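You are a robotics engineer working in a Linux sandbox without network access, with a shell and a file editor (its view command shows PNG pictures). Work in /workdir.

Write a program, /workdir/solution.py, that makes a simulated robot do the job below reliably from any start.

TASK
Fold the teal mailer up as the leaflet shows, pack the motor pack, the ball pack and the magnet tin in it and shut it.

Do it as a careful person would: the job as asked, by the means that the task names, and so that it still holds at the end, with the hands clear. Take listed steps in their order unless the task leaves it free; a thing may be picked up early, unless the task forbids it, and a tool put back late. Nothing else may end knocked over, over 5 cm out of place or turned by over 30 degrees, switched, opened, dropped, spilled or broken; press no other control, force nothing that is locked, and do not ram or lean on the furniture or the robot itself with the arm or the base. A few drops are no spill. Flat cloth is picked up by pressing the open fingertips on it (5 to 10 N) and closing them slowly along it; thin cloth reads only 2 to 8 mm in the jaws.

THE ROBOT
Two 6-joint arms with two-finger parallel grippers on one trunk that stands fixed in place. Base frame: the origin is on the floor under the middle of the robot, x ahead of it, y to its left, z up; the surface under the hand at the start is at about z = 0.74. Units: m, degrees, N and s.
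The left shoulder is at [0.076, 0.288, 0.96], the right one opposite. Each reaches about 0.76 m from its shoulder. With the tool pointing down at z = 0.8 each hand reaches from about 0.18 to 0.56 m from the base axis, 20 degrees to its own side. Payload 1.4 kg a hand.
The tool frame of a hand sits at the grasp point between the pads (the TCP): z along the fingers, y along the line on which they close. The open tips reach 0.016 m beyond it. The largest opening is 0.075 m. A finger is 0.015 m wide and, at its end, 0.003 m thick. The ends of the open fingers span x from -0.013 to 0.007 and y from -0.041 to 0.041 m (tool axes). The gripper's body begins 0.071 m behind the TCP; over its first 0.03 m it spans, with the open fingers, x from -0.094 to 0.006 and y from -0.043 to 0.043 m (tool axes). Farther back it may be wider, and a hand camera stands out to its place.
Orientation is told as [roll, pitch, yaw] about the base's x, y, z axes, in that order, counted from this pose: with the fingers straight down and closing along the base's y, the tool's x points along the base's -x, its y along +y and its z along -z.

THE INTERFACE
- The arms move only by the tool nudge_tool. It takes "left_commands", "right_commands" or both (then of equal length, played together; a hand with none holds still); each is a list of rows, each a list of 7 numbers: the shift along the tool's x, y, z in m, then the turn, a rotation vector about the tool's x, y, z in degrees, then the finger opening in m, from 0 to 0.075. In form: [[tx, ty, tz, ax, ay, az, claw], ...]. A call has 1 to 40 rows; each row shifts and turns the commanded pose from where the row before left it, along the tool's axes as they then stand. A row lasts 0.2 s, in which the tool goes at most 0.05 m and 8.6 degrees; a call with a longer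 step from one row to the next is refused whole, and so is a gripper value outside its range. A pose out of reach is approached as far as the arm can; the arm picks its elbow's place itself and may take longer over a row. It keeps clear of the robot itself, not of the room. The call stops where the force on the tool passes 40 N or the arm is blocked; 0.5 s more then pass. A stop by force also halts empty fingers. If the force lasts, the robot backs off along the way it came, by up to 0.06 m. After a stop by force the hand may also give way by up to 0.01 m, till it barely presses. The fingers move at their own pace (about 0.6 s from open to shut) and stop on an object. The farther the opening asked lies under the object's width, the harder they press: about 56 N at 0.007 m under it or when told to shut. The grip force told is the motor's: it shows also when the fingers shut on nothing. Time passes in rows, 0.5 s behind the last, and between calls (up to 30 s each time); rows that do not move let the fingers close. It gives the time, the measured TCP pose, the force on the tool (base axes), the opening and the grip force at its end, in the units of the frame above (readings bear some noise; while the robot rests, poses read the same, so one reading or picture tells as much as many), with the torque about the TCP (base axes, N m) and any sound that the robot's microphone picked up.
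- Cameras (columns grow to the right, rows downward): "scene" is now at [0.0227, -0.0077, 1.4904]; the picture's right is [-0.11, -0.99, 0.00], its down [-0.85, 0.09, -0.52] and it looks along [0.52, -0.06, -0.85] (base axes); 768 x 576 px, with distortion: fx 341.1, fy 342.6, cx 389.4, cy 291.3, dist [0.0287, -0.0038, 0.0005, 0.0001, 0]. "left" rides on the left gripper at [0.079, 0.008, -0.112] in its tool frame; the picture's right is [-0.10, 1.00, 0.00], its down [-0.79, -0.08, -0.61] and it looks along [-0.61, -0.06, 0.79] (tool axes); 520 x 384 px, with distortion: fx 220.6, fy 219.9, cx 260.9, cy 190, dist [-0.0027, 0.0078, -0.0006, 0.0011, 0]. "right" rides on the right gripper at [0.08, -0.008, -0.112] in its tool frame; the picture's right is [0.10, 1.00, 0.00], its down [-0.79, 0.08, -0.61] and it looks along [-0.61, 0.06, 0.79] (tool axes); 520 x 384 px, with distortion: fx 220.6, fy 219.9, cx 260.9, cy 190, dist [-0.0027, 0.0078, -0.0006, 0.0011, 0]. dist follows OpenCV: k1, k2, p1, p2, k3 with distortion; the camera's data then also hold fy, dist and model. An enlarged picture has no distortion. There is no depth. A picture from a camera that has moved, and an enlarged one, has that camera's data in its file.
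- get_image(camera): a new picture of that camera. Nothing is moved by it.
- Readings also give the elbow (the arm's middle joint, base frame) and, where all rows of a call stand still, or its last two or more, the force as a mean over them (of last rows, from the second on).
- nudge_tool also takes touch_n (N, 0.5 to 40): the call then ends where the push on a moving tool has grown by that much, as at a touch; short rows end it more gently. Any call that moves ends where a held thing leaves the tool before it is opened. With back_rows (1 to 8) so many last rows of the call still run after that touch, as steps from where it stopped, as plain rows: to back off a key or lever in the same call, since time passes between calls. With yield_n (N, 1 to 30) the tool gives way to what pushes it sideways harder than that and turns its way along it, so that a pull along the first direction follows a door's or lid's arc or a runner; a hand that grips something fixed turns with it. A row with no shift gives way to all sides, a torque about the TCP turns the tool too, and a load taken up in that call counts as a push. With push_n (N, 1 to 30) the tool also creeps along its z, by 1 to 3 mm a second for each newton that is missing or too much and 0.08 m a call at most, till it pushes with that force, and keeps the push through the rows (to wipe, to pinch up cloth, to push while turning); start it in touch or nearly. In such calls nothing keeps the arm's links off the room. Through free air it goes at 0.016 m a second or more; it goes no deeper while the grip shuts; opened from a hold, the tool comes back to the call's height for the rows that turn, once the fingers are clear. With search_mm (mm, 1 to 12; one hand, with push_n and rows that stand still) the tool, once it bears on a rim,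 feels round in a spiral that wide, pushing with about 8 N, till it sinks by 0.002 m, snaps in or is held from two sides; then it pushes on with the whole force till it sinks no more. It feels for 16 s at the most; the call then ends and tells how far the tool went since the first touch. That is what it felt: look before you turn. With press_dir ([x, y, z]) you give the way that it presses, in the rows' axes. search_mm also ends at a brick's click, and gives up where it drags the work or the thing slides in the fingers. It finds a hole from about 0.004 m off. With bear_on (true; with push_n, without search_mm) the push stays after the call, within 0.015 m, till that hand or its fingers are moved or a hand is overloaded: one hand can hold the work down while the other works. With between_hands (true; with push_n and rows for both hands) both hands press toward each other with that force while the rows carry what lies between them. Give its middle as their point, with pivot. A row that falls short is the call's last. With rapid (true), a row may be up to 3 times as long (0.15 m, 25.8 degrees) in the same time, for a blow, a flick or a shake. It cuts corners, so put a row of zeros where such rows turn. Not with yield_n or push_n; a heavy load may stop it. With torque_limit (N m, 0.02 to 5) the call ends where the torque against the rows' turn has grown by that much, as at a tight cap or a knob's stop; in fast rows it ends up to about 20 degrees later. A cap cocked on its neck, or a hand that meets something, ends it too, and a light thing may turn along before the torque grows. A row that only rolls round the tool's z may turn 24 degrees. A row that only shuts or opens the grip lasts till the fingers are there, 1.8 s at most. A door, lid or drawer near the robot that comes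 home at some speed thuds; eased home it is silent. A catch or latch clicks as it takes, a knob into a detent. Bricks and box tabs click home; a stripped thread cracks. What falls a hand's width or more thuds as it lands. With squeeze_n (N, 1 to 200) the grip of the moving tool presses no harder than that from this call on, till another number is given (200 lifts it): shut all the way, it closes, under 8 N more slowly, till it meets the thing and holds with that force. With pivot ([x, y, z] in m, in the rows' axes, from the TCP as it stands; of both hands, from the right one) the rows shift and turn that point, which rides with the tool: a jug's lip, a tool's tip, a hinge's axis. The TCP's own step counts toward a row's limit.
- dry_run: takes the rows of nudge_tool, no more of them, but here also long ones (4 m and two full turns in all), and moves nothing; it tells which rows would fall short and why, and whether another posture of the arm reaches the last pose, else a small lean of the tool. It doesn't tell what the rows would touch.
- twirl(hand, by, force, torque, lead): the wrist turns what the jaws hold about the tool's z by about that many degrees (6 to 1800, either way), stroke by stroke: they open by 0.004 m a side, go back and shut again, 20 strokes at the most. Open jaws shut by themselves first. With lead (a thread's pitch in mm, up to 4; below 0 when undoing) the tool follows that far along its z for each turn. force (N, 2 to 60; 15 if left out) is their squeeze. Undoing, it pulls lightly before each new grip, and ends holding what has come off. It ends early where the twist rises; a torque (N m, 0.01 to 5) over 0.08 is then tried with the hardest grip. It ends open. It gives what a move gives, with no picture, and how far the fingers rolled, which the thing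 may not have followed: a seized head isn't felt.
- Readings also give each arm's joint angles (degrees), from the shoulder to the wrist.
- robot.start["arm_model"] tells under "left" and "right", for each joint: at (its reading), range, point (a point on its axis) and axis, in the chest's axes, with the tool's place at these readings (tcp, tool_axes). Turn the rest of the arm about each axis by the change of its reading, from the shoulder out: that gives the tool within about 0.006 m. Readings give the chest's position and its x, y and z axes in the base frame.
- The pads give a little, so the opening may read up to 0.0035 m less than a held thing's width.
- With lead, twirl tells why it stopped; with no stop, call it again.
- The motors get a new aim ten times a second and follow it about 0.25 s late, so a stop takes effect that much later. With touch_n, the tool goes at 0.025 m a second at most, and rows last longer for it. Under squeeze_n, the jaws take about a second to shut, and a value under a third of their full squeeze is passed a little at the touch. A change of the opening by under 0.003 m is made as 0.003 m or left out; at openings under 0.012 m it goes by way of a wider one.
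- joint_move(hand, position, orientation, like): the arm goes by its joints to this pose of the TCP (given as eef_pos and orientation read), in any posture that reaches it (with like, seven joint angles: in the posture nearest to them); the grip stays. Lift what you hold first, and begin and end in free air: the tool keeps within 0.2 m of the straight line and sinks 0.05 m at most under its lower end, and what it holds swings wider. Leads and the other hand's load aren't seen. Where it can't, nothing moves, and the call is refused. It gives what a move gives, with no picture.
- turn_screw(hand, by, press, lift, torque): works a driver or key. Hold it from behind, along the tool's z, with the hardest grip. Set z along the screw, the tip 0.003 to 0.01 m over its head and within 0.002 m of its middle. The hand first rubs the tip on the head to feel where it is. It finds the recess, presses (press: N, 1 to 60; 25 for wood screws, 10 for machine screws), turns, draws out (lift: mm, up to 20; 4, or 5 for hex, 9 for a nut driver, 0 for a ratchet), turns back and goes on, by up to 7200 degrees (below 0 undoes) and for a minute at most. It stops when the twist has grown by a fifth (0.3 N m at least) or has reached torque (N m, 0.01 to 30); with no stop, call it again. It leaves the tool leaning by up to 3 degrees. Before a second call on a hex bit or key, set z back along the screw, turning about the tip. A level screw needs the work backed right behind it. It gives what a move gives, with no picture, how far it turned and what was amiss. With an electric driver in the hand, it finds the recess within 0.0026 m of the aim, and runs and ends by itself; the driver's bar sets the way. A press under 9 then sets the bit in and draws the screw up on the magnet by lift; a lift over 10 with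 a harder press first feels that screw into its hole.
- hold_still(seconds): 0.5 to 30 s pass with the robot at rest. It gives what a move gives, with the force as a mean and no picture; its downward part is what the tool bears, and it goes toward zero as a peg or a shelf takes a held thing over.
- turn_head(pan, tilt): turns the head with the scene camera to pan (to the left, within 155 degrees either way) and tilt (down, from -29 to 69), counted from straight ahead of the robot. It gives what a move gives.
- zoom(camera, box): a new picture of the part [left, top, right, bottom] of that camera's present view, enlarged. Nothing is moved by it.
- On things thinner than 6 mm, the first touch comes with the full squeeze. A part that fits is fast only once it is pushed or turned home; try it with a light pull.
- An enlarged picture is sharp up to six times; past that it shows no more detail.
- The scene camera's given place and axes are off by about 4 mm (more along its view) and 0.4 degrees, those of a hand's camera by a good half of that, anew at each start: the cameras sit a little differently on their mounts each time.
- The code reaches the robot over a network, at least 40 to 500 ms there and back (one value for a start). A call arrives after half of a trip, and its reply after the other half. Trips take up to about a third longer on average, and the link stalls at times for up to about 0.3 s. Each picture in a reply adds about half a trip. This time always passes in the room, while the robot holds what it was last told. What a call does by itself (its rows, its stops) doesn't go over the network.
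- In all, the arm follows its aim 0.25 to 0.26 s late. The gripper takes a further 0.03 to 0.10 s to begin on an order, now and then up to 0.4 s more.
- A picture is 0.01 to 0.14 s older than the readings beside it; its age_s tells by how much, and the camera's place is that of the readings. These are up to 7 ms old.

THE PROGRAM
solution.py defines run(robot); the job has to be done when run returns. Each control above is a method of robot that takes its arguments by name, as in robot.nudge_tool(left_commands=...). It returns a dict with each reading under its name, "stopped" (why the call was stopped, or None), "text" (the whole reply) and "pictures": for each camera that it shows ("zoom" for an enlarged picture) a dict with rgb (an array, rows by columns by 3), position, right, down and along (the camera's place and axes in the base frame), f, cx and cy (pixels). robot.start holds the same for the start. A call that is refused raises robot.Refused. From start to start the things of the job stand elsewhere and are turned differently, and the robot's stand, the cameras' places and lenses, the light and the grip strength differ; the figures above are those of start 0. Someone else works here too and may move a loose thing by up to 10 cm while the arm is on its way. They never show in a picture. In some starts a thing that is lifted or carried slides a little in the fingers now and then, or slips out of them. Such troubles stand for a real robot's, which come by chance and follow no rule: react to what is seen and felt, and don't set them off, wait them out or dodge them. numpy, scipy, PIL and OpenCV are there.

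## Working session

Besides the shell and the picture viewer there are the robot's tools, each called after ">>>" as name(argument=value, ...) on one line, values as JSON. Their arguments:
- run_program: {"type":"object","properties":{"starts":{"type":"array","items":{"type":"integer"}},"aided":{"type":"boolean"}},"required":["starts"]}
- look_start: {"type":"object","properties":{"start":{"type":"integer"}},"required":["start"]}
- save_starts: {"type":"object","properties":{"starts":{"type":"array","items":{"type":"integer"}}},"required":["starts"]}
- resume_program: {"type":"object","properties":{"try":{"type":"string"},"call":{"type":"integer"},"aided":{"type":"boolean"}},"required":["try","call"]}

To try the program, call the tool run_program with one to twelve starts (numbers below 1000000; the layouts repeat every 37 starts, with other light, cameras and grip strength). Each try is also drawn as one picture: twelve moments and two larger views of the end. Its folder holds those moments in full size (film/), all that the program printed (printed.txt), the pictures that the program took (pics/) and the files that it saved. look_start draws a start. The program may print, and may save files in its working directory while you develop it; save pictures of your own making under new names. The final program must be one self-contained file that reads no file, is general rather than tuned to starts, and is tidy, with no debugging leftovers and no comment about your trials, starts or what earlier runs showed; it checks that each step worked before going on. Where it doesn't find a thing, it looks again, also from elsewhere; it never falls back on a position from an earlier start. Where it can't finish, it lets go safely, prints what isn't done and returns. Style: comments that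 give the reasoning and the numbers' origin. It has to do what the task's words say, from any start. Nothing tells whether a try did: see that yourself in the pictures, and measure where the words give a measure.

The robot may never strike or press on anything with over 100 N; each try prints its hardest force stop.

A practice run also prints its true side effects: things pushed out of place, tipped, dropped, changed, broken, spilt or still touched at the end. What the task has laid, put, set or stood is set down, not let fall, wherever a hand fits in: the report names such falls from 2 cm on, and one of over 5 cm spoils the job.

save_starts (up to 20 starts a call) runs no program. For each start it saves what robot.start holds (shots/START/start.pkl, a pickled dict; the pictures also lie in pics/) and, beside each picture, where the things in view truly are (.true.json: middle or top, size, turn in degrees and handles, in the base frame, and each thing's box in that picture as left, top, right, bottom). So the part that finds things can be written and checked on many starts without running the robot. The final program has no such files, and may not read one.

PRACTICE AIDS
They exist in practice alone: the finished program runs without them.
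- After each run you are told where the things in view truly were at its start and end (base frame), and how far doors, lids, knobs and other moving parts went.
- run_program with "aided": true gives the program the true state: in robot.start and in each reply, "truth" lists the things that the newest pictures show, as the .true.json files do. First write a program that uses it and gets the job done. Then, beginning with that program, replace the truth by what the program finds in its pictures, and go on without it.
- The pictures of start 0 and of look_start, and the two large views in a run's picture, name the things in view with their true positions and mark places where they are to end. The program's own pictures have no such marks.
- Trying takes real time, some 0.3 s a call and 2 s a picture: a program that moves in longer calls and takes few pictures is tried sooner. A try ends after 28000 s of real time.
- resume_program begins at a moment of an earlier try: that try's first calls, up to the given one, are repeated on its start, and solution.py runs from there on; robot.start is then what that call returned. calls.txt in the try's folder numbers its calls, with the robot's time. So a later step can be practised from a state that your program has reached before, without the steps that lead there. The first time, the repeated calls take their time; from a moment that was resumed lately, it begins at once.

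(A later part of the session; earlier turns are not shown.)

```bash
cd /workdir; cat src/d_rig.py src/e_cal.py src/f_job.py dev/dev.py
```

```text
class Trouble(Exception):
    """The job cannot go on."""


class Way:
    """A frame for the fingertips to reach, the opening there (mm), the force they are to exert (N), the mm per row."""

    def __init__(self, T, gap=0., force=(0, 0, 0), pace=35.):
        self.T, self.gap, self.force, self.pace = T, gap, np.array(force, float), pace

    def shifted(self, by, pace=35.):
        return Way(frame(p=by) @ self.T, self.gap, self.force, pace)

    def seen_from(self, box, mirror=False):
        T, force = (mirrored(self.T), self.force * [-1, 1, 1]) if mirror else (self.T, self.force)
        return Way(box @ T, self.gap, box[:3, :3] @ force, self.pace)


class Rig:
    """Moves the arms in true table coordinates, and keeps track of what the robot was told."""
    STIFFNESS = np.array([4.5, 6., 4.5, .27, .27, .2])   # N m per degree between a joint's aim and its place
    FRICTION = np.array([1., 1., 1., .06, .06, .06])     # N m
    FLEX = .1                                            # mm per N that the links bend, unseen by the motors
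    SEEDS = np.array([[20, 40, 80, 40, 90, 0], [20, 40, 80, 40, 90, 80], [20, 40, 80, 40, 90, -80], [0, 20, 130, -40, 70, 0.]])

    def __init__(self, robot):
        self.robot, self.reply = robot, robot.start
        self.arms = {hand: Arm(robot.start, hand) for hand in HANDS}
        self.mount = {hand: inv(self.arms[hand].read(self.reply)) @ View(robot.start['pictures'][hand]).told for hand in HANDS}
        self.sent, self.posture, self.goal = {}, {}, {}
        for hand in HANDS:
            self.adopt(hand, self.opening(hand))

    def joints(self, hand):
        """The joint angles now; the pose reading is finer than the rounded angles."""
        arm = self.arms[hand]
        return arm.solve(arm.read(self.reply), arm.joints(self.reply), margin=-2)[0]

    def where(self, hand):
        return self.arms[hand].tip(self.joints(hand), self.arms[hand].error)

    def opening(self, hand):
        return self.reply[hand + '_opening'] * 1000

    def load(self, hand):
        return np.array(self.reply[hand + '_wrist_force'])

    def felt(self, hand):
        """The force that the fingertips exert, from how far each joint lags its aim. Across the tool it is good to
        half a newton, as the wrist has little friction; along the tool only to some newtons."""
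        arm, q = self.arms[hand], self.joints(hand)
        torque = (arm.solve(self.sent[hand], q, margin=-2)[0] - q) * self.STIFFNESS
        lever = np.degrees(arm.jacobian(q)[1][:3].T) / 1000
        return np.linalg.lstsq(lever / self.FRICTION[:, None], torque / self.FRICTION, rcond=None)[0]

    def adopt(self, hand, gap):
        """After a stop the robot aims at where the hand is."""
        self.sent[hand], self.posture[hand] = self.arms[hand].read(self.reply), self.joints(hand)
        self.goal[hand] = Way(self.where(hand), gap)

    def reach(self, hand, T):
        """Joint angles that bring the fingertips to T, or None."""
        arm = self.arms[hand]
        for seed in [self.posture[hand], *self.SEEDS]:
            q, miss = arm.solve(T, seed, arm.error)
            if miss < .5:
                return q
        return None

    def track(self, hand, ways):
        """Commanded frames and openings, row by row: the tips go straight while the wrist turns joint by joint."""
        arm, out = self.arms[hand], []
        for way in ways:
            last, q0, q1 = self.goal[hand], self.posture[hand], self.reach(hand, way.T)
            if q1 is None:
                raise Trouble(f'the {hand} hand cannot reach {way.T[:3, 3].round()}')
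            p0, p1 = arm.tip(q0, arm.error)[:3, 3], way.T[:3, 3]
            count = int(max(np.linalg.norm(p1 - p0) / way.pace, np.abs(q1 - q0).max() / 8, apart(last.T, way.T)[1] / 7.5) - 1e-3) + 1
            for t in np.arange(1, count + 1) / count:
                q, force = q0 + (q1 - q0) * t, last.force + (way.force - last.force) * t
                T = frame(arm.tip(q, arm.error)[:3, :3], p0 + (p1 - p0) * t + self.FLEX * force)
                q = arm.solve(T, q, arm.error)[0]
                torque = np.degrees(arm.jacobian(q)[1][:3].T @ force) / 1000
                out.append((arm.tip(q + torque / self.STIFFNESS), way.gap))
            self.goal[hand], self.posture[hand] = way, q1
        return out

    def move(self, plans, **options):
        """Plays lists of ways, one for each hand that is to move. False where the robot stopped on the way."""
        before = {hand: self.goal[hand].gap for hand in plans}
        tracks = {hand: self.track(hand, ways) for hand, ways in plans.items()}
        rows = {hand: [] for hand in tracks}
        for i in range(max(map(len, tracks.values()))):
            steps = {hand: (self.sent[hand], *track[min(i, len(track) - 1)]) for hand, track in tracks.items()}
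            whole = np.array([row(A, B, gap) for A, B, gap in steps.values()])
            parts = int(max(np.linalg.norm(whole[:, :3], axis=1).max() / .047, np.linalg.norm(whole[:, 3:6], axis=1).max() / 8.4)) + 1
            for hand, (A, B, gap) in steps.items():
                rows[hand] += [row(between(A, B, k / parts), between(A, B, (k + 1) / parts), gap) for k in range(parts)]
                self.sent[hand] = B
        for i in range(0, len(next(iter(rows.values()))), 40):
            self.reply = self.robot.nudge_tool(**{hand + '_commands': r[i:i + 40] for hand, r in rows.items()}, **options)
            if self.reply['stopped'] or 'out of reach' in self.reply['text']:
                for hand in rows:
                    self.adopt(hand, min(before[hand], self.goal[hand].gap))
                return False
        return True

    def jump(self, hand, T):
        """Lets the robot find its own way to T through free air; this also pins down its commanded pose anew."""
        q = self.reach(hand, T)
        told = self.arms[hand].tip(q)
        self.reply = self.robot.joint_move(
            hand=hand, position=((told[:3, 3] - TIP * told[:3, 2] + TABLE * EZ) / 1000).tolist(),
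            orientation=Rotation.from_matrix(told[:3, :3] @ DOWN).as_euler('xyz', degrees=True).tolist())
        self.sent[hand], self.posture[hand], self.goal[hand] = told, q, Way(T, self.goal[hand].gap)

    def rest(self, seconds=.5):
        self.reply = self.robot.hold_still(seconds=seconds)


SIDE = {'left': -1, 'right': 1}
PARKED = frame(stance(10, 0, 300), (380, -70, 210))   # right hand, in the frame of BENCH: clear of the scene camera's view
BENCH = on_table(370, 0, 0)

# Stances and tip places of the right hand, in the frame of BENCH, that between them move every joint widely.
SURVEY = [((60, 350, 310), (180, 70, 80)), ((0, 0, 50), (130, 80, 80)), ((0, 0, 60), (120, -40, 70)),
          ((70, 300, 350), (80, 90, 100)), ((60, 270, 300), (190, 0, 110)), ((70, 310, 210), (20, 30, 130)),
          ((50, 30, 230), (110, 30, 90))]

# Spreads of the unknowns, from what the robot's description says of its errors (mm and degrees).
ARM_SPREAD = [2.] * 6 + [4, 4, 3, .7, .7, .7] + [2.5] * 3 + [.35] * 3
SCENE_SPREAD = [4, 4, 7, .5, .5, .5]


class Eyes:
    """The cameras, and the calibration that ties them and the arms to the table."""

    def __init__(self, rig):
        self.rig, self.robot = rig, rig.robot
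        self.scene = View(self.robot.start['pictures']['scene'])
        self.scene_error = np.zeros(6)
        self.sightings, self.blanks = [], []

    def camera_pose(self, camera, told, q, x):
        """Where a camera truly is for these errors x of its own."""
        if camera == 'scene':
            return told @ twist(x)
        return self.rig.arms[camera].tip(q, x) @ self.rig.mount[camera] @ twist(x[12:])

    def errors(self, camera):
        return self.scene_error if camera == 'scene' else self.rig.arms[camera].error

    def placed(self, view, camera):
        view.camera, view.q = camera, None
        if camera != 'scene':
            view.q = self.rig.arms[camera].solve(view.told @ inv(self.rig.mount[camera]), self.rig.joints(camera), margin=-2)[0]
        view.pose = self.camera_pose(camera, view.told, view.q, self.errors(camera))
        return view

    def whole(self, camera):
        return self.placed(View(self.robot.get_image(camera=camera)['pictures'][camera]), camera)

    def close_up(self, points):
        """The part of the scene camera's view that holds these points, enlarged."""
        u = self.placed(self.scene, 'scene').pixels(points)
        size = np.array(self.scene.rgb.shape[1::-1])
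        half = size * np.clip((np.ptp(u, axis=0) / size).max() / 2 + .015, 1 / 12, .5)
        middle = np.clip((u.min(0) + u.max(0)) / 2, half, size - half)
        box = np.r_[middle - half, middle + half].round().astype(int).tolist()
        return self.placed(View(self.robot.zoom(camera='scene', box=box)['pictures']['zoom']), 'scene')

    def note(self, view, reaches):
        """Adds a view of the blank, as it lies now, to the calibration."""
        found = sight_blank(view, inv(on_table(*self.blanks[-1])) @ view.pose, reaches)
        if found is not None:
            self.sightings.append((view, len(self.blanks) - 1, *found))
        return found is not None

    def adjust(self):
        """Fits the errors of both arms and of the scene camera, and the blank's places, to all sightings."""
        part = {'left': slice(0, 18), 'right': slice(18, 36), 'scene': slice(36, 42)}
        x = np.r_[self.errors('left'), self.errors('right'), self.scene_error, np.ravel(self.blanks)]
        prior = 1 / np.r_[ARM_SPREAD, ARM_SPREAD, SCENE_SPREAD, np.full(len(x) - 42, np.inf)] ** 2

        def misfit(sighting, x):
            view, k, pose, root = sighting
            model = inv(on_table(*x[42 + 3 * k:45 + 3 * k])) @ self.camera_pose(view.camera, view.told, view.q, x[part[view.camera]])
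            return root @ np.r_[model[:3, 3] - pose[:3, 3], np.radians(rotvec(model[:3, :3] @ pose[:3, :3].T)) * ARM_LENGTH]

        for turn_no in range(6):
            H, g, sizes = np.diag(prior), -prior * x, []
            for sighting in self.sightings:
                used = np.r_[np.arange(42)[part[sighting[0].camera]], 42 + 3 * sighting[1] + np.arange(3)]
                r, J = misfit(sighting, x), np.zeros((6, len(x)))
                for i in used:
                    J[:, i] = (misfit(sighting, x + .01 * np.eye(len(x))[i]) - r) / .01
                sizes.append(np.linalg.norm(r))
                weight = 1 / (1 + (sizes[-1] / 6) ** 2) if turn_no > 1 else 1.   # a wrong sighting must not spoil the rest
                H, g = H + weight * J.T @ J, g - weight * J.T @ r
            x = x + np.linalg.solve(H, g)
        self.scene_error, self.blanks = x[part['scene']], list(x[42:].reshape(-1, 3))
        for hand in HANDS:
            self.rig.arms[hand].error = x[part[hand]]
        return np.array(sizes)


def at(R, point, tip=(0, 0, 0)):
    """Frame with axes R that brings this place of the fingertip (tool axes) to the point."""
    return frame(R, np.asarray(point, float) - R @ np.asarray(tip, float))


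CORNER = np.array([6., 0, 0])   # of the fingertip, on the camera's side: it is lowest when the hand leans that way


def ramp(T, gap, first, last, rows=4):
    """Ways that stay at T while the force changes."""
    return [Way(T, gap, force) for force in np.linspace(first, last, rows + 1)[1:]]


def pressing(T, force, gap=0., high=50):
    """Down onto T. The tips touch before the force grows, or the soft wrist would swing them aside."""
    return [Way(frame(p=z * EZ) @ T, gap, pace=pace) for z, pace in ((high, 35), (6, 20), (-2, 4))] + ramp(T, gap, -4 * EZ, -force * EZ, 5)


def lifting(T, force, gap=0., high=50):
    return ramp(T, gap, -force * EZ, 0 * EZ, 3) + [Way(frame(p=z * EZ) @ T, gap, pace=pace) for z, pace in ((6, 4), (high, 35))]


class Job:
    def __init__(self, robot):
        self.rig = Rig(robot)
        self.eyes = Eyes(self.rig)
        self.box = None
        self.folds = {name: 0. for name in PANELS if name != 'bottom'}

    def go(self, left=None, right=None, base=None, **options):
        """Moves the hands along ways in the box's frame. Ways are written for the right hand; the left one's are mirrored."""
        base = self.box if base is None else base
        plans = {hand: [way.seen_from(base, hand == 'left') for way in ways]
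                 for hand, ways in (('left', left), ('right', right)) if ways}
        return self.rig.move(plans, **options)

    def tip(self, hand):
        """Where that hand is in the box's frame, mirrored for the left one."""
        T = inv(self.box) @ self.rig.where(hand)
        return mirrored(T) if hand == 'left' else T

    def blank_points(self):
        return place(self.box, FLAT_RIM[:, 0])

    def park(self, gap=0.):
        self.go(left=[Way(PARKED, gap)], right=[Way(PARKED, gap)], base=BENCH)

    def find_flat(self):
        """Finds the flat blank wherever it lies."""
        self.box, score = find_blank(self.eyes.whole('scene'))
        self.eyes.blanks.append(table_pose(self.box))
        if score < .6 or not self.eyes.note(self.eyes.close_up(self.blank_points()), (20, 14, 8, 5, 3, 2, 2)):
            self.eyes.blanks.pop()
            return False
        self.eyes.adjust()
        self.box = on_table(*self.eyes.blanks[-1])
        return True

    def calibrate(self):
        for hand in HANDS:
            self.rig.jump(hand, Way(PARKED).seen_from(BENCH, hand == 'left').T)
        if not self.find_flat():
            raise Trouble('the blank is not to be seen')
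        for angles, point in SURVEY:
            ways = [Way(frame(stance(*angles), point), 75)]
            self.go(left=ways, right=ways, base=BENCH)
            self.rig.rest()
            for hand in HANDS:
                self.eyes.note(self.eyes.whole(hand), (30, 30, 20, 20, 12, 8, 5, 3, 2, 2))
        self.park()
        sizes = self.eyes.adjust()
        self.box = on_table(*self.eyes.blanks[-1])
        return sizes

    def drag(self, target):
        """Slides the flat blank to the target under two fingertips that press on its side flaps."""
        start, end = table_pose(self.box), table_pose(target)
        count = int(max(np.linalg.norm((end - start)[:2]) / 12, abs(end - start)[2] / 3)) + 2
        boxes = [on_table(*pose) for pose in np.linspace(start, end, count)]
        axes = {hand: Way(frame(stance(22, 345, 330))).seen_from(BENCH, hand == 'left').T[:3, :3] for hand in HANDS}
        spots = {hand: [place(box, (SIDE[hand] * 135, 0, CARD)) for box in boxes] for hand in HANDS}
        down = -10 * EZ
        self.rig.move({hand: [Way(at(axes[hand], spots[hand][0] + 90 * EZ))] for hand in HANDS})
        self.rig.move({hand: pressing(at(axes[hand], spots[hand][0], CORNER), 10) for hand in HANDS})
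        aims = {hand: self.rig.where(hand)[:3, 3] + spots[hand][-1] - spots[hand][0] for hand in HANDS}
        self.rig.move({hand: [Way(at(axes[hand], b, CORNER), force=down + 4 * unit(b - a + 1e-9))
                              for a, b in zip(spots[hand], spots[hand][1:])] for hand in HANDS})
        for _ in range(2):   # the soft wrists trail; the tips stick to the card and so tell what is missing
            lags = {hand: (aims[hand] - self.rig.where(hand)[:3, 3]) * [1, 1, 0] for hand in HANDS}
            if 2 < max(map(np.linalg.norm, lags.values())) < 30:
                self.rig.move({hand: [self.rig.goal[hand].shifted(lags[hand], pace=5)] for hand in HANDS})
        self.rig.move({hand: lifting(at(axes[hand], spots[hand][-1], CORNER), 10, high=90) for hand in HANDS})
        self.park()


# ---------------------------------------------------------------- development harness
import pickle,zlib,base64,traceback,time
np.set_printoptions(precision=1,suppress=True,linewidth=220)
SHORT={'front':'F','back':'B','lid':'LID','tuck':'TK'}
for _s in ('left','right'):
    for _n,_k in (('front ear','FE'),('back ear','BE'),('wing','W'),('outer','O'),('top','T'),('inner','I')): SHORT[f'{_s} {_n}']=_s[0].upper()+_k
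def _nm(n): return n[12:].replace('wall top','top').replace(' wall','').replace('lid wing','wing').replace(' flap','')
class Spy:
    def __init__(s,robot): s._r=robot; s.start=robot.start; s.n=0; s.ang={}; s.tb=None; s.items={}; s.fresh=set(); s.eat(robot.start)
    def eat(s,r):
        for t in r.get('truth',[]):
            if t['name']=='teal mailer': s.tb=(np.array(t['centre'])*1000,t['yaw']+90,t['tilt']); s.fresh.add('box')
            elif 'now' in t: s.ang[_nm(t['name'])]=t['now']; s.fresh.add(_nm(t['name']))
            elif 'centre' in t: s.items[t['name']]=t
    def __getattr__(s,k):
        f=getattr(s._r,k)
        if not callable(f): return f
        def g(*a,**kw):
            s.n+=1; r=f(*a,**kw)
            if k in('zoom','get_image'): s.eat(r)
            extra=[l for l in r['text'].split('\n') if not l.startswith(('time_s','left_','right_','chest','head')) and l.strip() and 'joints allow' not in l and not l.startswith('stops so far')]
            if k not in('zoom','get_image') and extra: print('   !!',s.n,' '.join(extra)[:200])
            return r
        return g
class Dev(Job):
    def say(s,tag,hands=HANDS):
        t='%-9s #%d'%(tag,s.rig.robot.n)
        for h in hands:
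            T=s.tip(h); G=inv(s.box)@s.rig.goal[h].T; F=-s.box[:3,:3].T@s.rig.load(h); f=s.box[:3,:3].T@s.rig.felt(h)
            if h=='left': G=mirrored(G); F=F*[-1,1,1]; f=f*[-1,1,1]
            t+=' | %s %s e%s F%s f%s'%(h[0],T[:3,3],T[:3,3]-G[:3,3],F.round().astype(int),f)
            if s.rig.goal[h].gap>0 or s.rig.opening(h)>1: t+=' g%.1f'%s.rig.opening(h)
        print(t)
    def truebox(s):
        c,yaw,tilt=s.rig.robot.tb; return s.warp@on_table(c[0],c[1],yaw)
    def anchor(s):
        c,yaw,tilt=s.rig.robot.tb; s.warp=s.box@inv(on_table(c[0],c[1],yaw))
    def peek(s,tag='',ctr=(0,30,40),half=240,adopt=False,cam=None):
        spy=s.rig.robot; spy.fresh=set()
        v=s.eyes.whole(cam) if cam else s.eyes.close_up(place(s.box,np.array(ctr)+half*np.array([[-1,0,0],[1,0,0]])))
        d=table_pose(inv(s.box)@s.truebox()@on_table(0,0,180).T[:4,:4]*1) if 0 else None
        D=inv(s.box)@s.truebox()
        print('  ~%s'%tag,('box d=%s tilt %s'%(np.r_[D[:2,3],np.degrees(np.arctan2(D[1,0],D[0,0]))],spy.tb[2]) if 'box' in spy.fresh else ''),' '.join('%s %.0f'%(SHORT[n],spy.ang[n]) for n in SHORT if n in spy.fresh and abs(spy.ang[n])>=.5))
        s.folds.update(spy.ang)
        if adopt: s.box=s.truebox()
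        return v
    def save(s,name):
        spy=s.rig.robot; st=dict(rig={k:v for k,v in s.rig.__dict__.items() if k not in('robot','reply')},reply={k:v for k,v in s.rig.reply.items() if k!='pictures'},
            job={k:v for k,v in s.__dict__.items() if k not in('rig','eyes')},scene={**s.eyes.scene.lens,'rgb':None},err=s.eyes.scene_error,spy=(spy.n,spy.ang,spy.tb,spy.items))
        st['rig']['arms']={h:a.__dict__ for h,a in s.rig.arms.items()}; st['rig']['goal']={h:g.__dict__ for h,g in s.rig.goal.items()}
        open(name+'.state','wb').write(base64.b64encode(zlib.compress(pickle.dumps(st)))); print('SAVED',name,'at call',spy.n)
    @classmethod
    def load(c,spy,blob):
        st=pickle.loads(zlib.decompress(base64.b64decode(blob))); s=c.__new__(c); s.__dict__.update(st['job'])
        def mk(k,d): o=k.__new__(k); o.__dict__.update(d); return o
        s.rig=mk(Rig,st['rig']); s.rig.robot=spy; s.rig.reply=st['reply']
        s.rig.arms={h:mk(Arm,d) for h,d in s.rig.arms.items()}; s.rig.goal={h:mk(Way,d) for h,d in s.rig.goal.items()}
        s.eyes=mk(Eyes,dict(rig=s.rig,robot=spy,scene=View({**st['scene'],'rgb':np.zeros((576,768,3),np.uint8)}),scene_error=st['err'],sightings=[],blanks=[]))
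        spy.n,spy.ang,spy.tb,spy.items=st['spy']; return s
def run(robot):
    spy=Spy(robot)
    try: main(Dev.load(spy,STATE) if STATE else Dev(spy))
    except Exception: print(traceback.format_exc()[-900:])
```

```bash
cd /workdir; cat dev/prim.py
```

```text
def finger_points():
    """The edges of one finger near its end, in tool axes with its inner face at y = 0."""
    depth = np.arange(0, 60.)
    thick, slope = np.interp(depth, [0, 26, 71], [1.9, 6.5, 24]), -5 - .95 * depth
    return np.concatenate([np.c_[x + 0 * depth, y + 0 * depth, -depth] for x in (6, slope) for y in (0, thick)])


FINGER = finger_points()


def behind(folds, name, R, point, sink=0., gap=0.):
    """The frame at which the fingers just touch a panel's outer face, their tips by that point of it or lower."""
    F = panel_frames(folds)[name]
    T = frame(R, place(F, (*point, 0)) - sink * EZ)
    finger = FINGER + gap / 2 * EY
    local = place(inv(F) @ T, np.r_[finger, finger * [1, -1, 1]])
    return frame(p=-F[:3, 2] * local[in_panel(name, local), 2].max()) @ T


def pinch(point, bearing, side=1):
    """Fingers on both faces of the flat blank, pointing along that bearing."""
    z = np.array([cosd(bearing), sind(bearing), 0])
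    return frame(np.c_[np.cross(-side * EZ, z), -side * EZ, z], (*point, CARD / 2))


def hold(s, hand, R, point, gap=0., force=19., high=120):
    T = at(R, point, CORNER)
    s.go(**{hand: [Way(frame(p=high * EZ) @ T, gap)] + pressing(T, 10, gap)})
    T = frame(p=-s.rig.FLEX * s.rig.felt(hand)[2] * EZ * np.sign(1)) @ s.tip(hand)
    s.go(**{hand: ramp(T, gap, -12 * EZ, -force * EZ)})
    return T


def unhold(s, hand, high=120):
    way = s.rig.goal[hand]
    T = inv(s.box) @ way.T
    T = mirrored(T) if hand == 'left' else T
    s.go(**{hand: lifting(T, -way.force[2], way.gap, high)})


def catch(s, hand, R, edge, push, angles, torque):
    """edge(a): lower rim of the cut edge at lift a; push: level direction into the card."""
    corner = np.array([6, 1.9 * np.sign(R[:, 1] @ push), 0])
    T = at(R, edge(0), corner)
    s.go(**{hand: [Way(frame(p=z * EZ - 4 * push) @ T, pace=pace) for z, pace in ((40, 35), (5, 20), (-.5, 3))]})
    level = (place(s.tip(hand), corner)[2] - s.rig.FLEX * s.rig.felt(hand)[2]) * EZ
    print('level', level[2])
    T = frame(p=level) @ T
    s.go(**{hand: ramp(T, 0, 0 * push, 8 * push) + [Way(frame(p=z * EZ) @ T, force=8 * push) for z in np.linspace(0, .8, 6)]})
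    s.say('pre', [hand])
    s.go(**{hand: [Way(at(R, edge(a) + level + .8 * EZ, corner), force=8 * (cosd(a) * push - sind(a) * EZ) + min(a / 6, 1) * torque * (sind(a) * push + cosd(a) * EZ))
                   for a in angles]})
    return corner


def lv(a, b, c):
    return stance(np.hypot(a, b), np.degrees(np.arctan2(b, a)), c)


def keyed(keys, a):
    keys = np.array(keys, float)
    return lv(*[np.interp(a, keys[:, 0], keys[:, i]) for i in (1, 2, 3)])


def swap(name):
    return name.replace('left', '#').replace('right', 'left').replace('#', 'right')


def seen_by(s, hand):
    return dict(s.folds) if hand == 'right' else {swap(k): v for k, v in s.folds.items()}


def pushing(folds, name, a, R, point, force, sink=0.):
    folds = {**folds, name: a}
    return Way(behind(folds, name, R, point, sink), force=force * panel_frames(folds)[name][:3, 2], pace=12)


def clear_of(way, by):
    return Way(frame(p=-by * unit(way.force)) @ way.T, pace=15)


def withdrawn(way, by):
    return Way(way.T @ frame(p=-by * EZ), way.gap)


EAR_KEYS = {'front': [(0, 50, -25, 240), (90, 50, -15, 242), (148, 50, 0, 245)],
            'back': [(0, 56, 20, 300), (60, 54, 14, 290), (90, 55, -4, 270), (148, 55, -28, 258)]}


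def fold_ear(s, hand, wall, top=146):
    name, folds = f'right {wall} ear', seen_by(s, hand)
    point = (133, 72 if wall == 'back' else -72)
    way = lambda a, f: pushing(folds, name, a, keyed(EAR_KEYS[wall], a), point, f)
    start = clear_of(way(folds[name], 1), 10)
    s.go(**{hand: [Way(frame(p=(50, 0, 50)) @ start.T), start]}); s.say('by', [hand])
    s.go(**{hand: [way(a, np.interp(a - folds[name], [0, 12, 146], [.5, 2.6, 2.2])) for a in np.linspace(folds[name], top, 20)]})
    s.say('ear', [hand]); s.rig.rest(9); s.peek()
    s.go(**{hand: [way(a, f) for a, f in zip(np.linspace(top, 75, 7), np.linspace(2, 0, 7))] + [Way(frame(p=(50, 0, 60)) @ way(75, 0).T)]})


def grab(s, hand, side=35):
    """Pinches the front wall."""
    T = panel_frames(s.folds)['front'] @ pinch((45, -54 - 28), 90 + side)
    s.go(**{hand: [withdrawn(Way(T, 24), 60), Way(T, 24, pace=15), Way(T, 0)]})
    s.grip = pinch((45, -54 - 28), 90 + side)
    s.say('grab', [hand])


def carry(s, hand, target, angle, force):
    if target is not None:
        s.go(**{hand: [Way(panel_frames(s.folds)['front'] @ s.grip)]})
        start, end = table_pose(s.box), table_pose(target)
        for pose in np.linspace(start, end, 2)[1:]:
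            s.box = on_table(*pose)
            s.go(**{hand: [Way(frame(p=.5 * EZ) @ panel_frames(s.folds)['front'] @ s.grip, pace=8)]})
    T = panel_frames({'front': angle})['front'] @ s.grip
    s.go(**{hand: [Way(T)] + ramp(T, 0, 0 * EZ, -force * EZ)})
    s.folds['front'] = angle
    s.say('carry', [hand])


def let_go(s, hand, angle=89):
    T = panel_frames({'front': angle})['front'] @ s.grip
    s.go(**{hand: [Way(T), Way(T, 24), withdrawn(Way(T, 24), 60)]})


EAR_KEYS = {'front': [(0, 30, -14, 215), (50, 34, -14, 220), (90, 30, -2, 225), (148, 25, 3, 228)],
            'back': [(0, 58, 10, 300), (50, 54, 12, 295), (90, 55, -4, 270), (148, 55, -28, 258)]}


SIDE_KEYS = [(0, 52, -8, 275), (45, 50, -10, 272), (90, 35, -18, 270), (130, 22, -24, 270), (180, 8, -28, 270), (215, 0, -33, 270), (270, 0, -33, 270)]


def side_folds(a):
    """Outer wall first; then the two creases of the top share the rest."""
    outer = min(90., a - min(a, 15) * .9)
    return {'right outer': outer, 'right top': (a - outer) / 2, 'right inner': (a - outer) / 2}


def side_way(a, Y=-6):
    folds, R = side_folds(a), keyed(SIDE_KEYS, a)
    F = panel_frames(folds)['right inner']
    force = np.interp(a, [0, 25, 100, 125, 180, 230, 270], [.5, 1.8, 1.8, 4, 4, 3, 0]) * F[:3, 2]
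    if a <= 180:
        T = behind(folds, 'right inner', R, (212, Y))
        gap = np.interp(a, [120, 170], [0, 62])
        return Way(T @ frame(p=gap / 2 * np.sign(R[0, 1]) * EY), gap, force, pace=10)
    tip = place(F, (212, Y, 0))
    outside = 99.8 + np.interp(a, [180, 195, 225], [10, 8, 0])
    gap = outside - tip[0]
    return Way(frame(R, ((outside + tip[0]) / 2, Y, tip[2] + 2)), gap, force * [0, 0, 1], pace=6)


def let_go(s, hand, angle=89):
    T = panel_frames({'front': angle})['front'] @ s.grip
    s.go(**{hand: [Way(T)]})
    s.go(**{hand: [Way(T, 24)]})
    s.go(**{hand: [withdrawn(Way(T, 24), 60)]})
    s.folds['front'] = 89.


def away(s, hand):
    s.go(**{hand: [Way(frame(stance(25, 0, 300), (270, -10, 190)))]})


WALL_KEYS = {'front': [(70, 33, -2, 0), (110, 28, -10, -10), (150, 20, -20, -20)],
             'back': [(45, 52, -14, 0), (80, 45, -8, 0), (122, 38, 15, 0), (130, 33, 16, -5), (152, 20, 14, -15)]}


def wall_way(wall, a, r, torque, sink=0., drag=0.):
    """Pushes a wall, or the lid that goes on from it, r mm from its crease with that torque (N mm)."""
    push = torque / r
    folds = {wall: a, 'lid': push * max(r - 63, 0) / 23}
    name = wall if r < 63 else 'lid' if r < 168 else 'tuck'
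    point = (35, -54 - r) if wall == 'front' else (15, 54 + r)
    n = panel_frames(folds)[name][:3, 2]
    d = unit(n - drag * EZ)
    return Way(behind(folds, name, keyed(WALL_KEYS[wall], a), point, sink), force=push * d / (d @ n), pace=20)


def overbend(s, wall, top=150):
    torque = lambda a: np.interp(a, [128, 135, 140, 150], [280, 480, 630, 800])
    s.go(right=[wall_way(wall, a, 54, torque(a), drag=.7) for a in np.arange(130, top + 1, 2)])
    s.rig.rest(12); s.say(wall, ['right']); s.peek(half=170)


def fold_back(s):
    a0 = s.folds['back']
    up = lambda a: np.clip((a - 50) / 40, 0, 1)
    way = lambda a, torque: wall_way('back', a, 224 - 22 * up(a), torque, 22 * (1 - up(a)))
    start = way(a0, 0).shifted(12 * EY)
    s.go(right=[start.shifted(35 * EZ - 40 * EY), start.shifted(35 * EZ), start] + [way(a, min(280, 10 * (a - a0))) for a in np.linspace(a0, 122, 15)])
    s.rig.rest(4); s.say('122', ['right']); s.peek()
    s.go(right=[wall_way('back', a, r, 260, drag=.6) for a, r in zip(np.linspace(122, 128, 15), np.linspace(202, 54, 15))]); s.say('slid', ['right']); s.peek()
    overbend(s, 'back')
    s.go(right=[wall_way('back', a, r, t) for a, r, t in zip(np.linspace(146, 122, 12), np.linspace(54, 200, 12), np.interp(np.arange(12), [0, 3, 11], [400, 150, 0]))]
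         + [wall_way('back', a, 200, 0) for a in np.linspace(115, 80, 6)] + [wall_way('back', 80, 200, 0).shifted(50 * EZ + 30 * EX)])
    s.peek(adopt=True)


def press_front(s):
    a0 = s.folds['front']
    start = wall_way('front', a0 - 10, 54, 0)
    s.go(right=[start.shifted(60 * EZ), start] + [wall_way('front', a, 54, 4.6 * (a - a0), drag=np.interp(a, [80, 110], [0, .7])) for a in np.linspace(a0, 126, 12)])
    overbend(s, 'front')
    s.go(right=[wall_way('front', a, 54, 3 * max(a - 90, 0)) for a in np.linspace(146, 78, 14)] + [wall_way('front', 78, 54, 0).shifted(60 * EZ)])
    s.peek(adopt=True)


def prefold(s, hand):
    other = 'left' if hand == 'right' else 'right'
    W, R = panel_frames({'front': 90})['front'] @ s.grip, keyed(SIDE_KEYS, 0)
    s.go(**{other: [Way(W), Way(hinge(EY, np.array([229., 0, 0]), 4.8) @ W, pace=5)], hand: [Way(frame(R, (250, -6, 90)))]})
    s.go(**{hand: [Way(frame(R, (245, -6, 8))), Way(frame(R, (213, -6, 4)), pace=12)]})
    s.go(**{other: [Way(W, pace=5)] + ramp(W, 0, 0 * EZ, -12 * EZ)})
    s.go(**{hand: [side_way(a) for a in np.r_[np.arange(22, 91, 8.5), np.arange(100, 181, 10), np.arange(187, 230, 7)]]})


EAR_KEYS = {'front': [(-28, 45, -9, 0), (90, 47, -13, 0), (120, 45, -5, 0), (148, 35, 10, 8)],
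            'back': [(-30, 52, -10, -70), (0, 52, -20, -70), (30, 52, -20, -60), (60, 44, -28, -25), (90, 36, -22, -5), (148, 35, -25, -8)]}


def fold_ear(s, hand, wall, top=147):
    name, folds = f'right {wall} ear', seen_by(s, hand)
    point = (134, 80 if wall == 'back' else -80)
    way = lambda a, f: pushing(folds, name, a, keyed(EAR_KEYS[wall], a), point, f)
    start = clear_of(way(folds[name], 1), 10)
    s.go(**{hand: [withdrawn(start, 60), start]}); s.say('by', [hand])
    s.go(**{hand: [way(a, np.interp(a - folds[name], [0, 12, 146], [.5, 2.6, 2.2])) for a in np.linspace(folds[name], top, 22)]})
    s.say('ear', [hand]); s.rig.rest(9); s.peek()
    s.go(**{hand: [way(a, f) for a, f in zip(np.linspace(top, 75, 7), np.linspace(2, 0, 7))] + [withdrawn(way(75, 0), 70)]})


def prefold(s, hand):
    other = 'left' if hand == 'right' else 'right'
    W, R = panel_frames({'front': 90})['front'] @ s.grip, keyed(SIDE_KEYS, 0)
    pivot = 100. if s.folds[other + ' outer'] > 60 else 229.
    s.go(**{other: [Way(W), Way(hinge(EY, np.array([pivot, 0, 0]), np.degrees(38 / (229 + pivot))) @ W, pace=5)], hand: [Way(frame(R, (250, -6, 90)))]})
    s.go(**{hand: [Way(frame(R, (245, -6, 8))), Way(frame(R, (213, -6, 4)), pace=12)]})
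    s.go(**{other: [Way(W, pace=5)] + ramp(W, 0, 0 * EZ, -12 * EZ)})
    s.go(**{hand: [side_way(a) for a in np.r_[np.arange(22, 91, 8.5), np.arange(100, 181, 10), np.arange(187, 230, 7)]]})


def latch(s, hand):
    R = keyed(SIDE_KEYS, 270)
    w = lambda gap, z: Way(frame(R, (99.8 - gap / 2, -6, z)), gap, pace=6)
    shut = lambda z, F=0: Way(w(10, z).T, 0, (0, 0, F), pace=2)
    ctr = (70 * SIDE[hand], 0, 30)
    s.go(**{hand: [w(37, 30), w(33, 22), w(30, 18), w(26, 18)]})
    s.go(**{hand: [shut(18)]}); s.say('shut', [hand]); s.peek(half=120, ctr=ctr)
    s.go(**{hand: [shut(18)] * 5}, squeeze_n=10)
    s.go(**{hand: [shut(10, -10)]}, squeeze_n=10); s.say('down', [hand]); s.peek(half=120, ctr=ctr)
    s.go(**{hand: [Way(w(10, 14).T, 26)]}, squeeze_n=200)
    s.go(**{hand: [withdrawn(Way(w(10, 14).T, 26), 80)]})


EAR_KEYS = {'front': [(-28, 45, -9, 0), (90, 47, -13, 0), (120, 45, -5, 0), (148, 35, 10, 8)],
            'behind': [(-30, 52, -10, -90), (30, 50, -20, -100), (60, 46, -28, -112), (105, 44, -36, -120)],
            'back': [(30, 50, -30, 10), (60, 42, -27, 2), (90, 32, -25, 0), (120, 32, -22, 0), (148, 35, -26, -4)]}


def push_ear(s, hand, wall, keys, first, top, back, wait):
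    name, folds = f'right {wall} ear', seen_by(s, hand)
    point = (131, 80 if wall == 'back' else -80)
    way = lambda a, f: pushing(folds, name, a, keyed(EAR_KEYS[keys], a), point, f)
    start = clear_of(way(first, 1), 10)
    s.go(**{hand: [withdrawn(start, 70), start]}); s.say('by', [hand])
    s.go(**{hand: [way(a, np.interp(a - first, [0, 12, 146], [.5, 2.6, 2.2])) for a in np.linspace(first, top, int((top - first) / 8))]})
    s.say('ear', [hand]); s.rig.rest(wait); s.peek()
    s.go(**{hand: [way(a, f) for a, f in zip(np.linspace(top, back, 7), np.linspace(2, 0, 7))] + [withdrawn(way(back, 0), 80)]})
    s.peek(adopt=True)


def fold_ears(s, hand):
    push_ear(s, hand, 'back', 'behind', s.folds[hand + ' back ear'], 105, 45, 5)
    push_ear(s, hand, 'back', 'back', 45, 147, 75, 9)
    push_ear(s, hand, 'front', 'front', s.folds[hand + ' front ear'], 147, 70, 9)


ITEMS = {'ball pack': dict(hand='left', width=30, lean=32, camera=270, spot=(40, -1)),
         'motor pack': dict(hand='left', width=34, lean=32, camera=270, spot=(-1, 0)),
         'magnet tin': dict(hand='right', width=42, lean=12, camera=0, spot=(49, -2))}


def true_item(s, name):
    t = s.rig.robot.items[name]
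    T = s.warp @ frame(turn(EZ * t['yaw']), np.array(t['centre']) * 1000)
    return T[0, 3], T[1, 3], np.degrees(np.arctan2(T[1, 0], T[0, 0]))


def margin(s, hand, T):
    q = s.rig.reach(hand, T)
    lim = s.rig.arms[hand].limits
    return -1 if q is None else min(*(q - lim[:, 0]), *(lim[:, 1] - q), 160 - q[2], q[2] - 30)


def pack(s, name):
    it = ITEMS[name]
    hand, width = it['hand'], it['width']
    x, y, yaw = true_item(s, name)
    bearings = np.arange(0, 360, 15) if name == 'magnet tin' else (yaw, yaw + 180)
    T = max((at(stance(it['lean'], c, c), (x, y, 3), CORNER) for c in bearings), key=lambda T: margin(s, hand, T))
    T[:2, 3] = x, y
    print(name, 'margin', margin(s, hand, T))
    up = lambda T, z, gap, pace=35: Way(frame(p=z * EZ) @ T, gap, pace=pace)
    s.rig.move({hand: [up(T, 150, 70), up(T, 30, 70), up(T, 0, 70, 10)]})
    s.rig.move({hand: [Way(T, 0)]}, squeeze_n=25)
    s.rig.move({hand: [up(T, 15, 0, 8), up(T, 150, 0)]}); s.say('lifted', [hand])
    G = at(stance(it['lean'], it['camera'], it['camera']), (0, 0, 6), CORNER)
    G[:2, 3] = it['spot']
    s.go(**{hand: [Way(frame(p=(60, -20, 140)) @ G), Way(frame(p=(0, -6, 80)) @ G, pace=20), up(G, 10, 0, 15), up(G, -1, 0, 4)]}); s.say('down', [hand])
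    s.go(**{hand: [up(G, 0, width + 6)]}, squeeze_n=200)
    s.go(**{hand: [up(G, 25, width + 6, 10), Way(frame(p=(0, -10, 110)) @ G, width + 6)]})
    away(s, hand); s.peek(adopt=True)
    print(place(inv(s.box), (*true_item(s, name)[:2], 0)), true_item(s, name)[2], s.rig.robot.items[name]['centre'])


def fold_wing(s, hand, top=146):
    folds = seen_by(s, hand)
    way = lambda a, f: pushing(folds, 'right wing', a, lv(40, -32, 0), (126, 176), f)
    start = clear_of(way(0, 1), 12)
    s.go(**{hand: [start.shifted((60, 0, 30)), start]})
    s.go(**{hand: [way(a, np.interp(a, [0, 14, 146], [.5, 4, 3.3])) for a in np.linspace(0, top, 19)]})
    s.say('wing', [hand]); s.rig.rest(9); s.peek()
    s.go(**{hand: [way(a, f) for a, f in zip(np.linspace(top, 70, 7), np.linspace(3, 0, 7))] + [withdrawn(way(70, 0), 60)]})
    s.peek(adopt=True)


def crease_tuck(s, hand):
    G = pinch((40, 222 + 24), 230, -1)
    T = lambda lid, a: panel_frames({'back': 90, 'lid': lid, 'tuck': a})['tuck'] @ G
    s.go(**{hand: [withdrawn(Way(T(0, 0), 30), 70), Way(T(0, 0), 30, pace=15), Way(T(0, 0), 0)]}); s.say('pinch', [hand])
    s.go(**{hand: [Way(T(-a / 9, a), force=min(a / 15, 1) * (3 + a / 45) * EY, pace=8) for a in np.linspace(0, 84, 14)]})
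    s.rig.rest(8); s.say('tuck', [hand]); s.peek()
    s.go(**{hand: [Way(T(0, 50), pace=8)]})
    s.go(**{hand: [Way(T(0, 50), 30)]})
    s.go(**{hand: [withdrawn(Way(T(0, 50), 30), 70)]}); s.peek(adopt=True)


def tuck_way(L, a, tuck_torque, lid_torque, r=33):
    folds = {'back': 90, 'lid': L, 'tuck': a}
    R = lv(np.interp(L + a, [48, 150], [28, 44]), -np.interp(L + a, [48, 130, 178], [5, 20, 42]), 0)
    F = panel_frames(folds)['tuck']
    push = tuck_torque / r
    slide = np.clip((lid_torque - push * (r + 105 * cosd(a))) / (105 * sind(a)), -.5 * push, .5 * push)
    return Way(behind(folds, 'tuck', R, (18, 222 + r)), force=push * F[:3, 2] + slide * F[:3, 1], pace=4)


def root_way(L, force, clear=0.):
    folds = {'back': 90, 'lid': L}
    n = panel_frames(folds)['lid'][:3, 2]
    return Way(frame(p=-clear * n) @ behind(folds, 'lid', lv(42, 12, 0), (45, 117 + 20)), force=force * unit(n - .6 * EZ), pace=5 if clear < 10 else 30)


def lid_way(L, force, clear=0., s=88):
    folds = {'back': 90, 'lid': L}
    n = panel_frames(folds)['lid'][:3, 2]
    return Way(frame(p=-clear * n) @ behind(folds, 'lid', lv(35, -10, 0), (25, 117 + s)), force=force * n, pace=5 if clear < 10 else 30)


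def along(keys, count):
    keys = np.array(keys, float)
    t = np.linspace(0, len(keys) - 1, count)
    return np.array([np.interp(t, np.arange(len(keys)), k) for k in keys.T]).T


def shut(s):
    a0 = s.folds['tuck']
    start = clear_of(tuck_way(0, a0, 10, 0), 12)
    s.go(right=[withdrawn(start, 40), start, tuck_way(0, a0, 10, 0)])
    s.go(right=[tuck_way(*k) for k in along([(0, a0, 10, 0), (4, 66, 70, 90), (12, 82, 120, 250), (26, 88, 135, 260), (40, 90, 140, 230)], 25)])
    s.rig.rest(3); s.say('40', ['right']); s.peek()
    s.go(left=[root_way(40, 0, 70), root_way(40, 0, 8), root_way(40, 3, -1)]); s.say('root'); s.peek()
    path = along([(40, 90, 140, 100, 3), (45, 103, 180, 40, 8), (52, 113, 200, 0, 10)], 12)
    s.go(right=[tuck_way(*k[:4]) for k in path], left=[root_way(k[0], k[4]) for k in path]); s.say('52'); s.peek()
    path = along([(52, 113, 200, 0, 10), (65, 113, 190, 0, 11)], 8)
    s.go(right=[tuck_way(*k[:4]) for k in path], left=[root_way(k[0], k[4]) for k in path]); s.say('65'); s.peek()
    last = tuck_way(65, 100, 10, 0)
    s.go(right=[last, last.shifted((0, -15, 12)), last.shifted((20, -15, 80))]); s.say('off'); s.peek()
    s.save('in')
    s.go(right=[lid_way(62, 0, 40), lid_way(62, 0, 8)] + [lid_way(L, 3) for L in np.linspace(65, 88, 6)]); s.say('88'); s.peek()
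    s.go(right=[lid_way(91, 7)], left=[root_way(90, 0, 5), root_way(90, 0, 70)]); s.rig.rest(10); s.say('91'); s.peek()
    s.go(right=[lid_way(90, 0, 3), lid_way(90, 0, 70)]); away(s, 'left'); away(s, 'right'); s.peek(); s.rig.rest(20); s.peek(half=140)


def corner_way(L, a, gap, lean, tuck_push, lid_push, r=40, rear=None):
    """Jaws astride the corner between lid and tuck: the front fingertip on the tuck, or the rear one on the lid."""
    F = panel_frames({'back': 90, 'lid': L, 'tuck': a})
    R = turn(EX * lean) @ stance(38, 0, 0)
    T = at(R, place(F['tuck'], (10, 222 + r, 0)), (6, gap / 2, 0)) if rear is None else at(R, place(F['lid'], (10, 222 - rear, 0)), (6, -gap / 2, 0))
    return Way(T, gap, tuck_push * F['tuck'][:3, 2] + lid_push * F['lid'][:3, 2], pace=5)


def corner_grip(a, r=40, rear=32):
    """Opening and lean (at an upright lid) at which both fingertips touch."""
    F = panel_frames({'back': 90, 'tuck': a})
    d = place(F['tuck'], (0, 222 + r, 0)) - place(F['lid'], (0, 222 - rear, 0))
    return np.linalg.norm(d), np.degrees(np.arctan2(-d[2], -d[1]))


def shut(s):
    a0, top = s.folds['tuck'], 113
    gap, lean = corner_grip(top)
    print(gap, lean)
    start = corner_way(0, a0, 56, lean + 10, 0, 0)
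    s.go(right=[start.shifted((30, 0, 40)), start.shifted(8 * EZ), start])
    s.go(right=[corner_way(L, a, 56, lean + 10, f, 0) for L, a, f in along([(0, a0, 0), (7, 75, 2.6), (6, 95, 4.2), (0, top, 5.5)], 15)])
    s.say('bent', ['right']); s.peek()
    s.go(right=[corner_way(10, top, gap, lean + 10, 5, 3)]); s.rig.rest(3); s.say('grip', ['right']); s.peek()
    for first, last in ((10, 25), (25, 40), (40, 54), (54, 64)):
        s.go(right=[corner_way(L, top, gap, lean + L, 4, 3.5) for L in np.linspace(first, last, 6)[1:]]); s.say(str(last), ['right']); s.peek()
    s.go(right=[corner_way(L, top, gap + 3, l, 0, 3, rear=32) for L, l in along([(64, lean + 64), (68, 15), (76, 5)], 10)]); s.say('76', ['right']); s.peek()
    s.go(right=[corner_way(L, top, 56, 0, 0, f, rear=32) for L, f in along([(76, 3), (88, 4), (91, 7)], 10)]); s.rig.rest(10); s.say('91', ['right']); s.peek()
    w = corner_way(90, top, 56, 0, 0, 0, rear=32)
    s.go(right=[w, w.shifted(8 * EZ, 3), w.shifted(70 * EZ)]); away(s, 'right'); s.peek(); s.rig.rest(20); s.peek(half=140); s.peek(cam='right')
```

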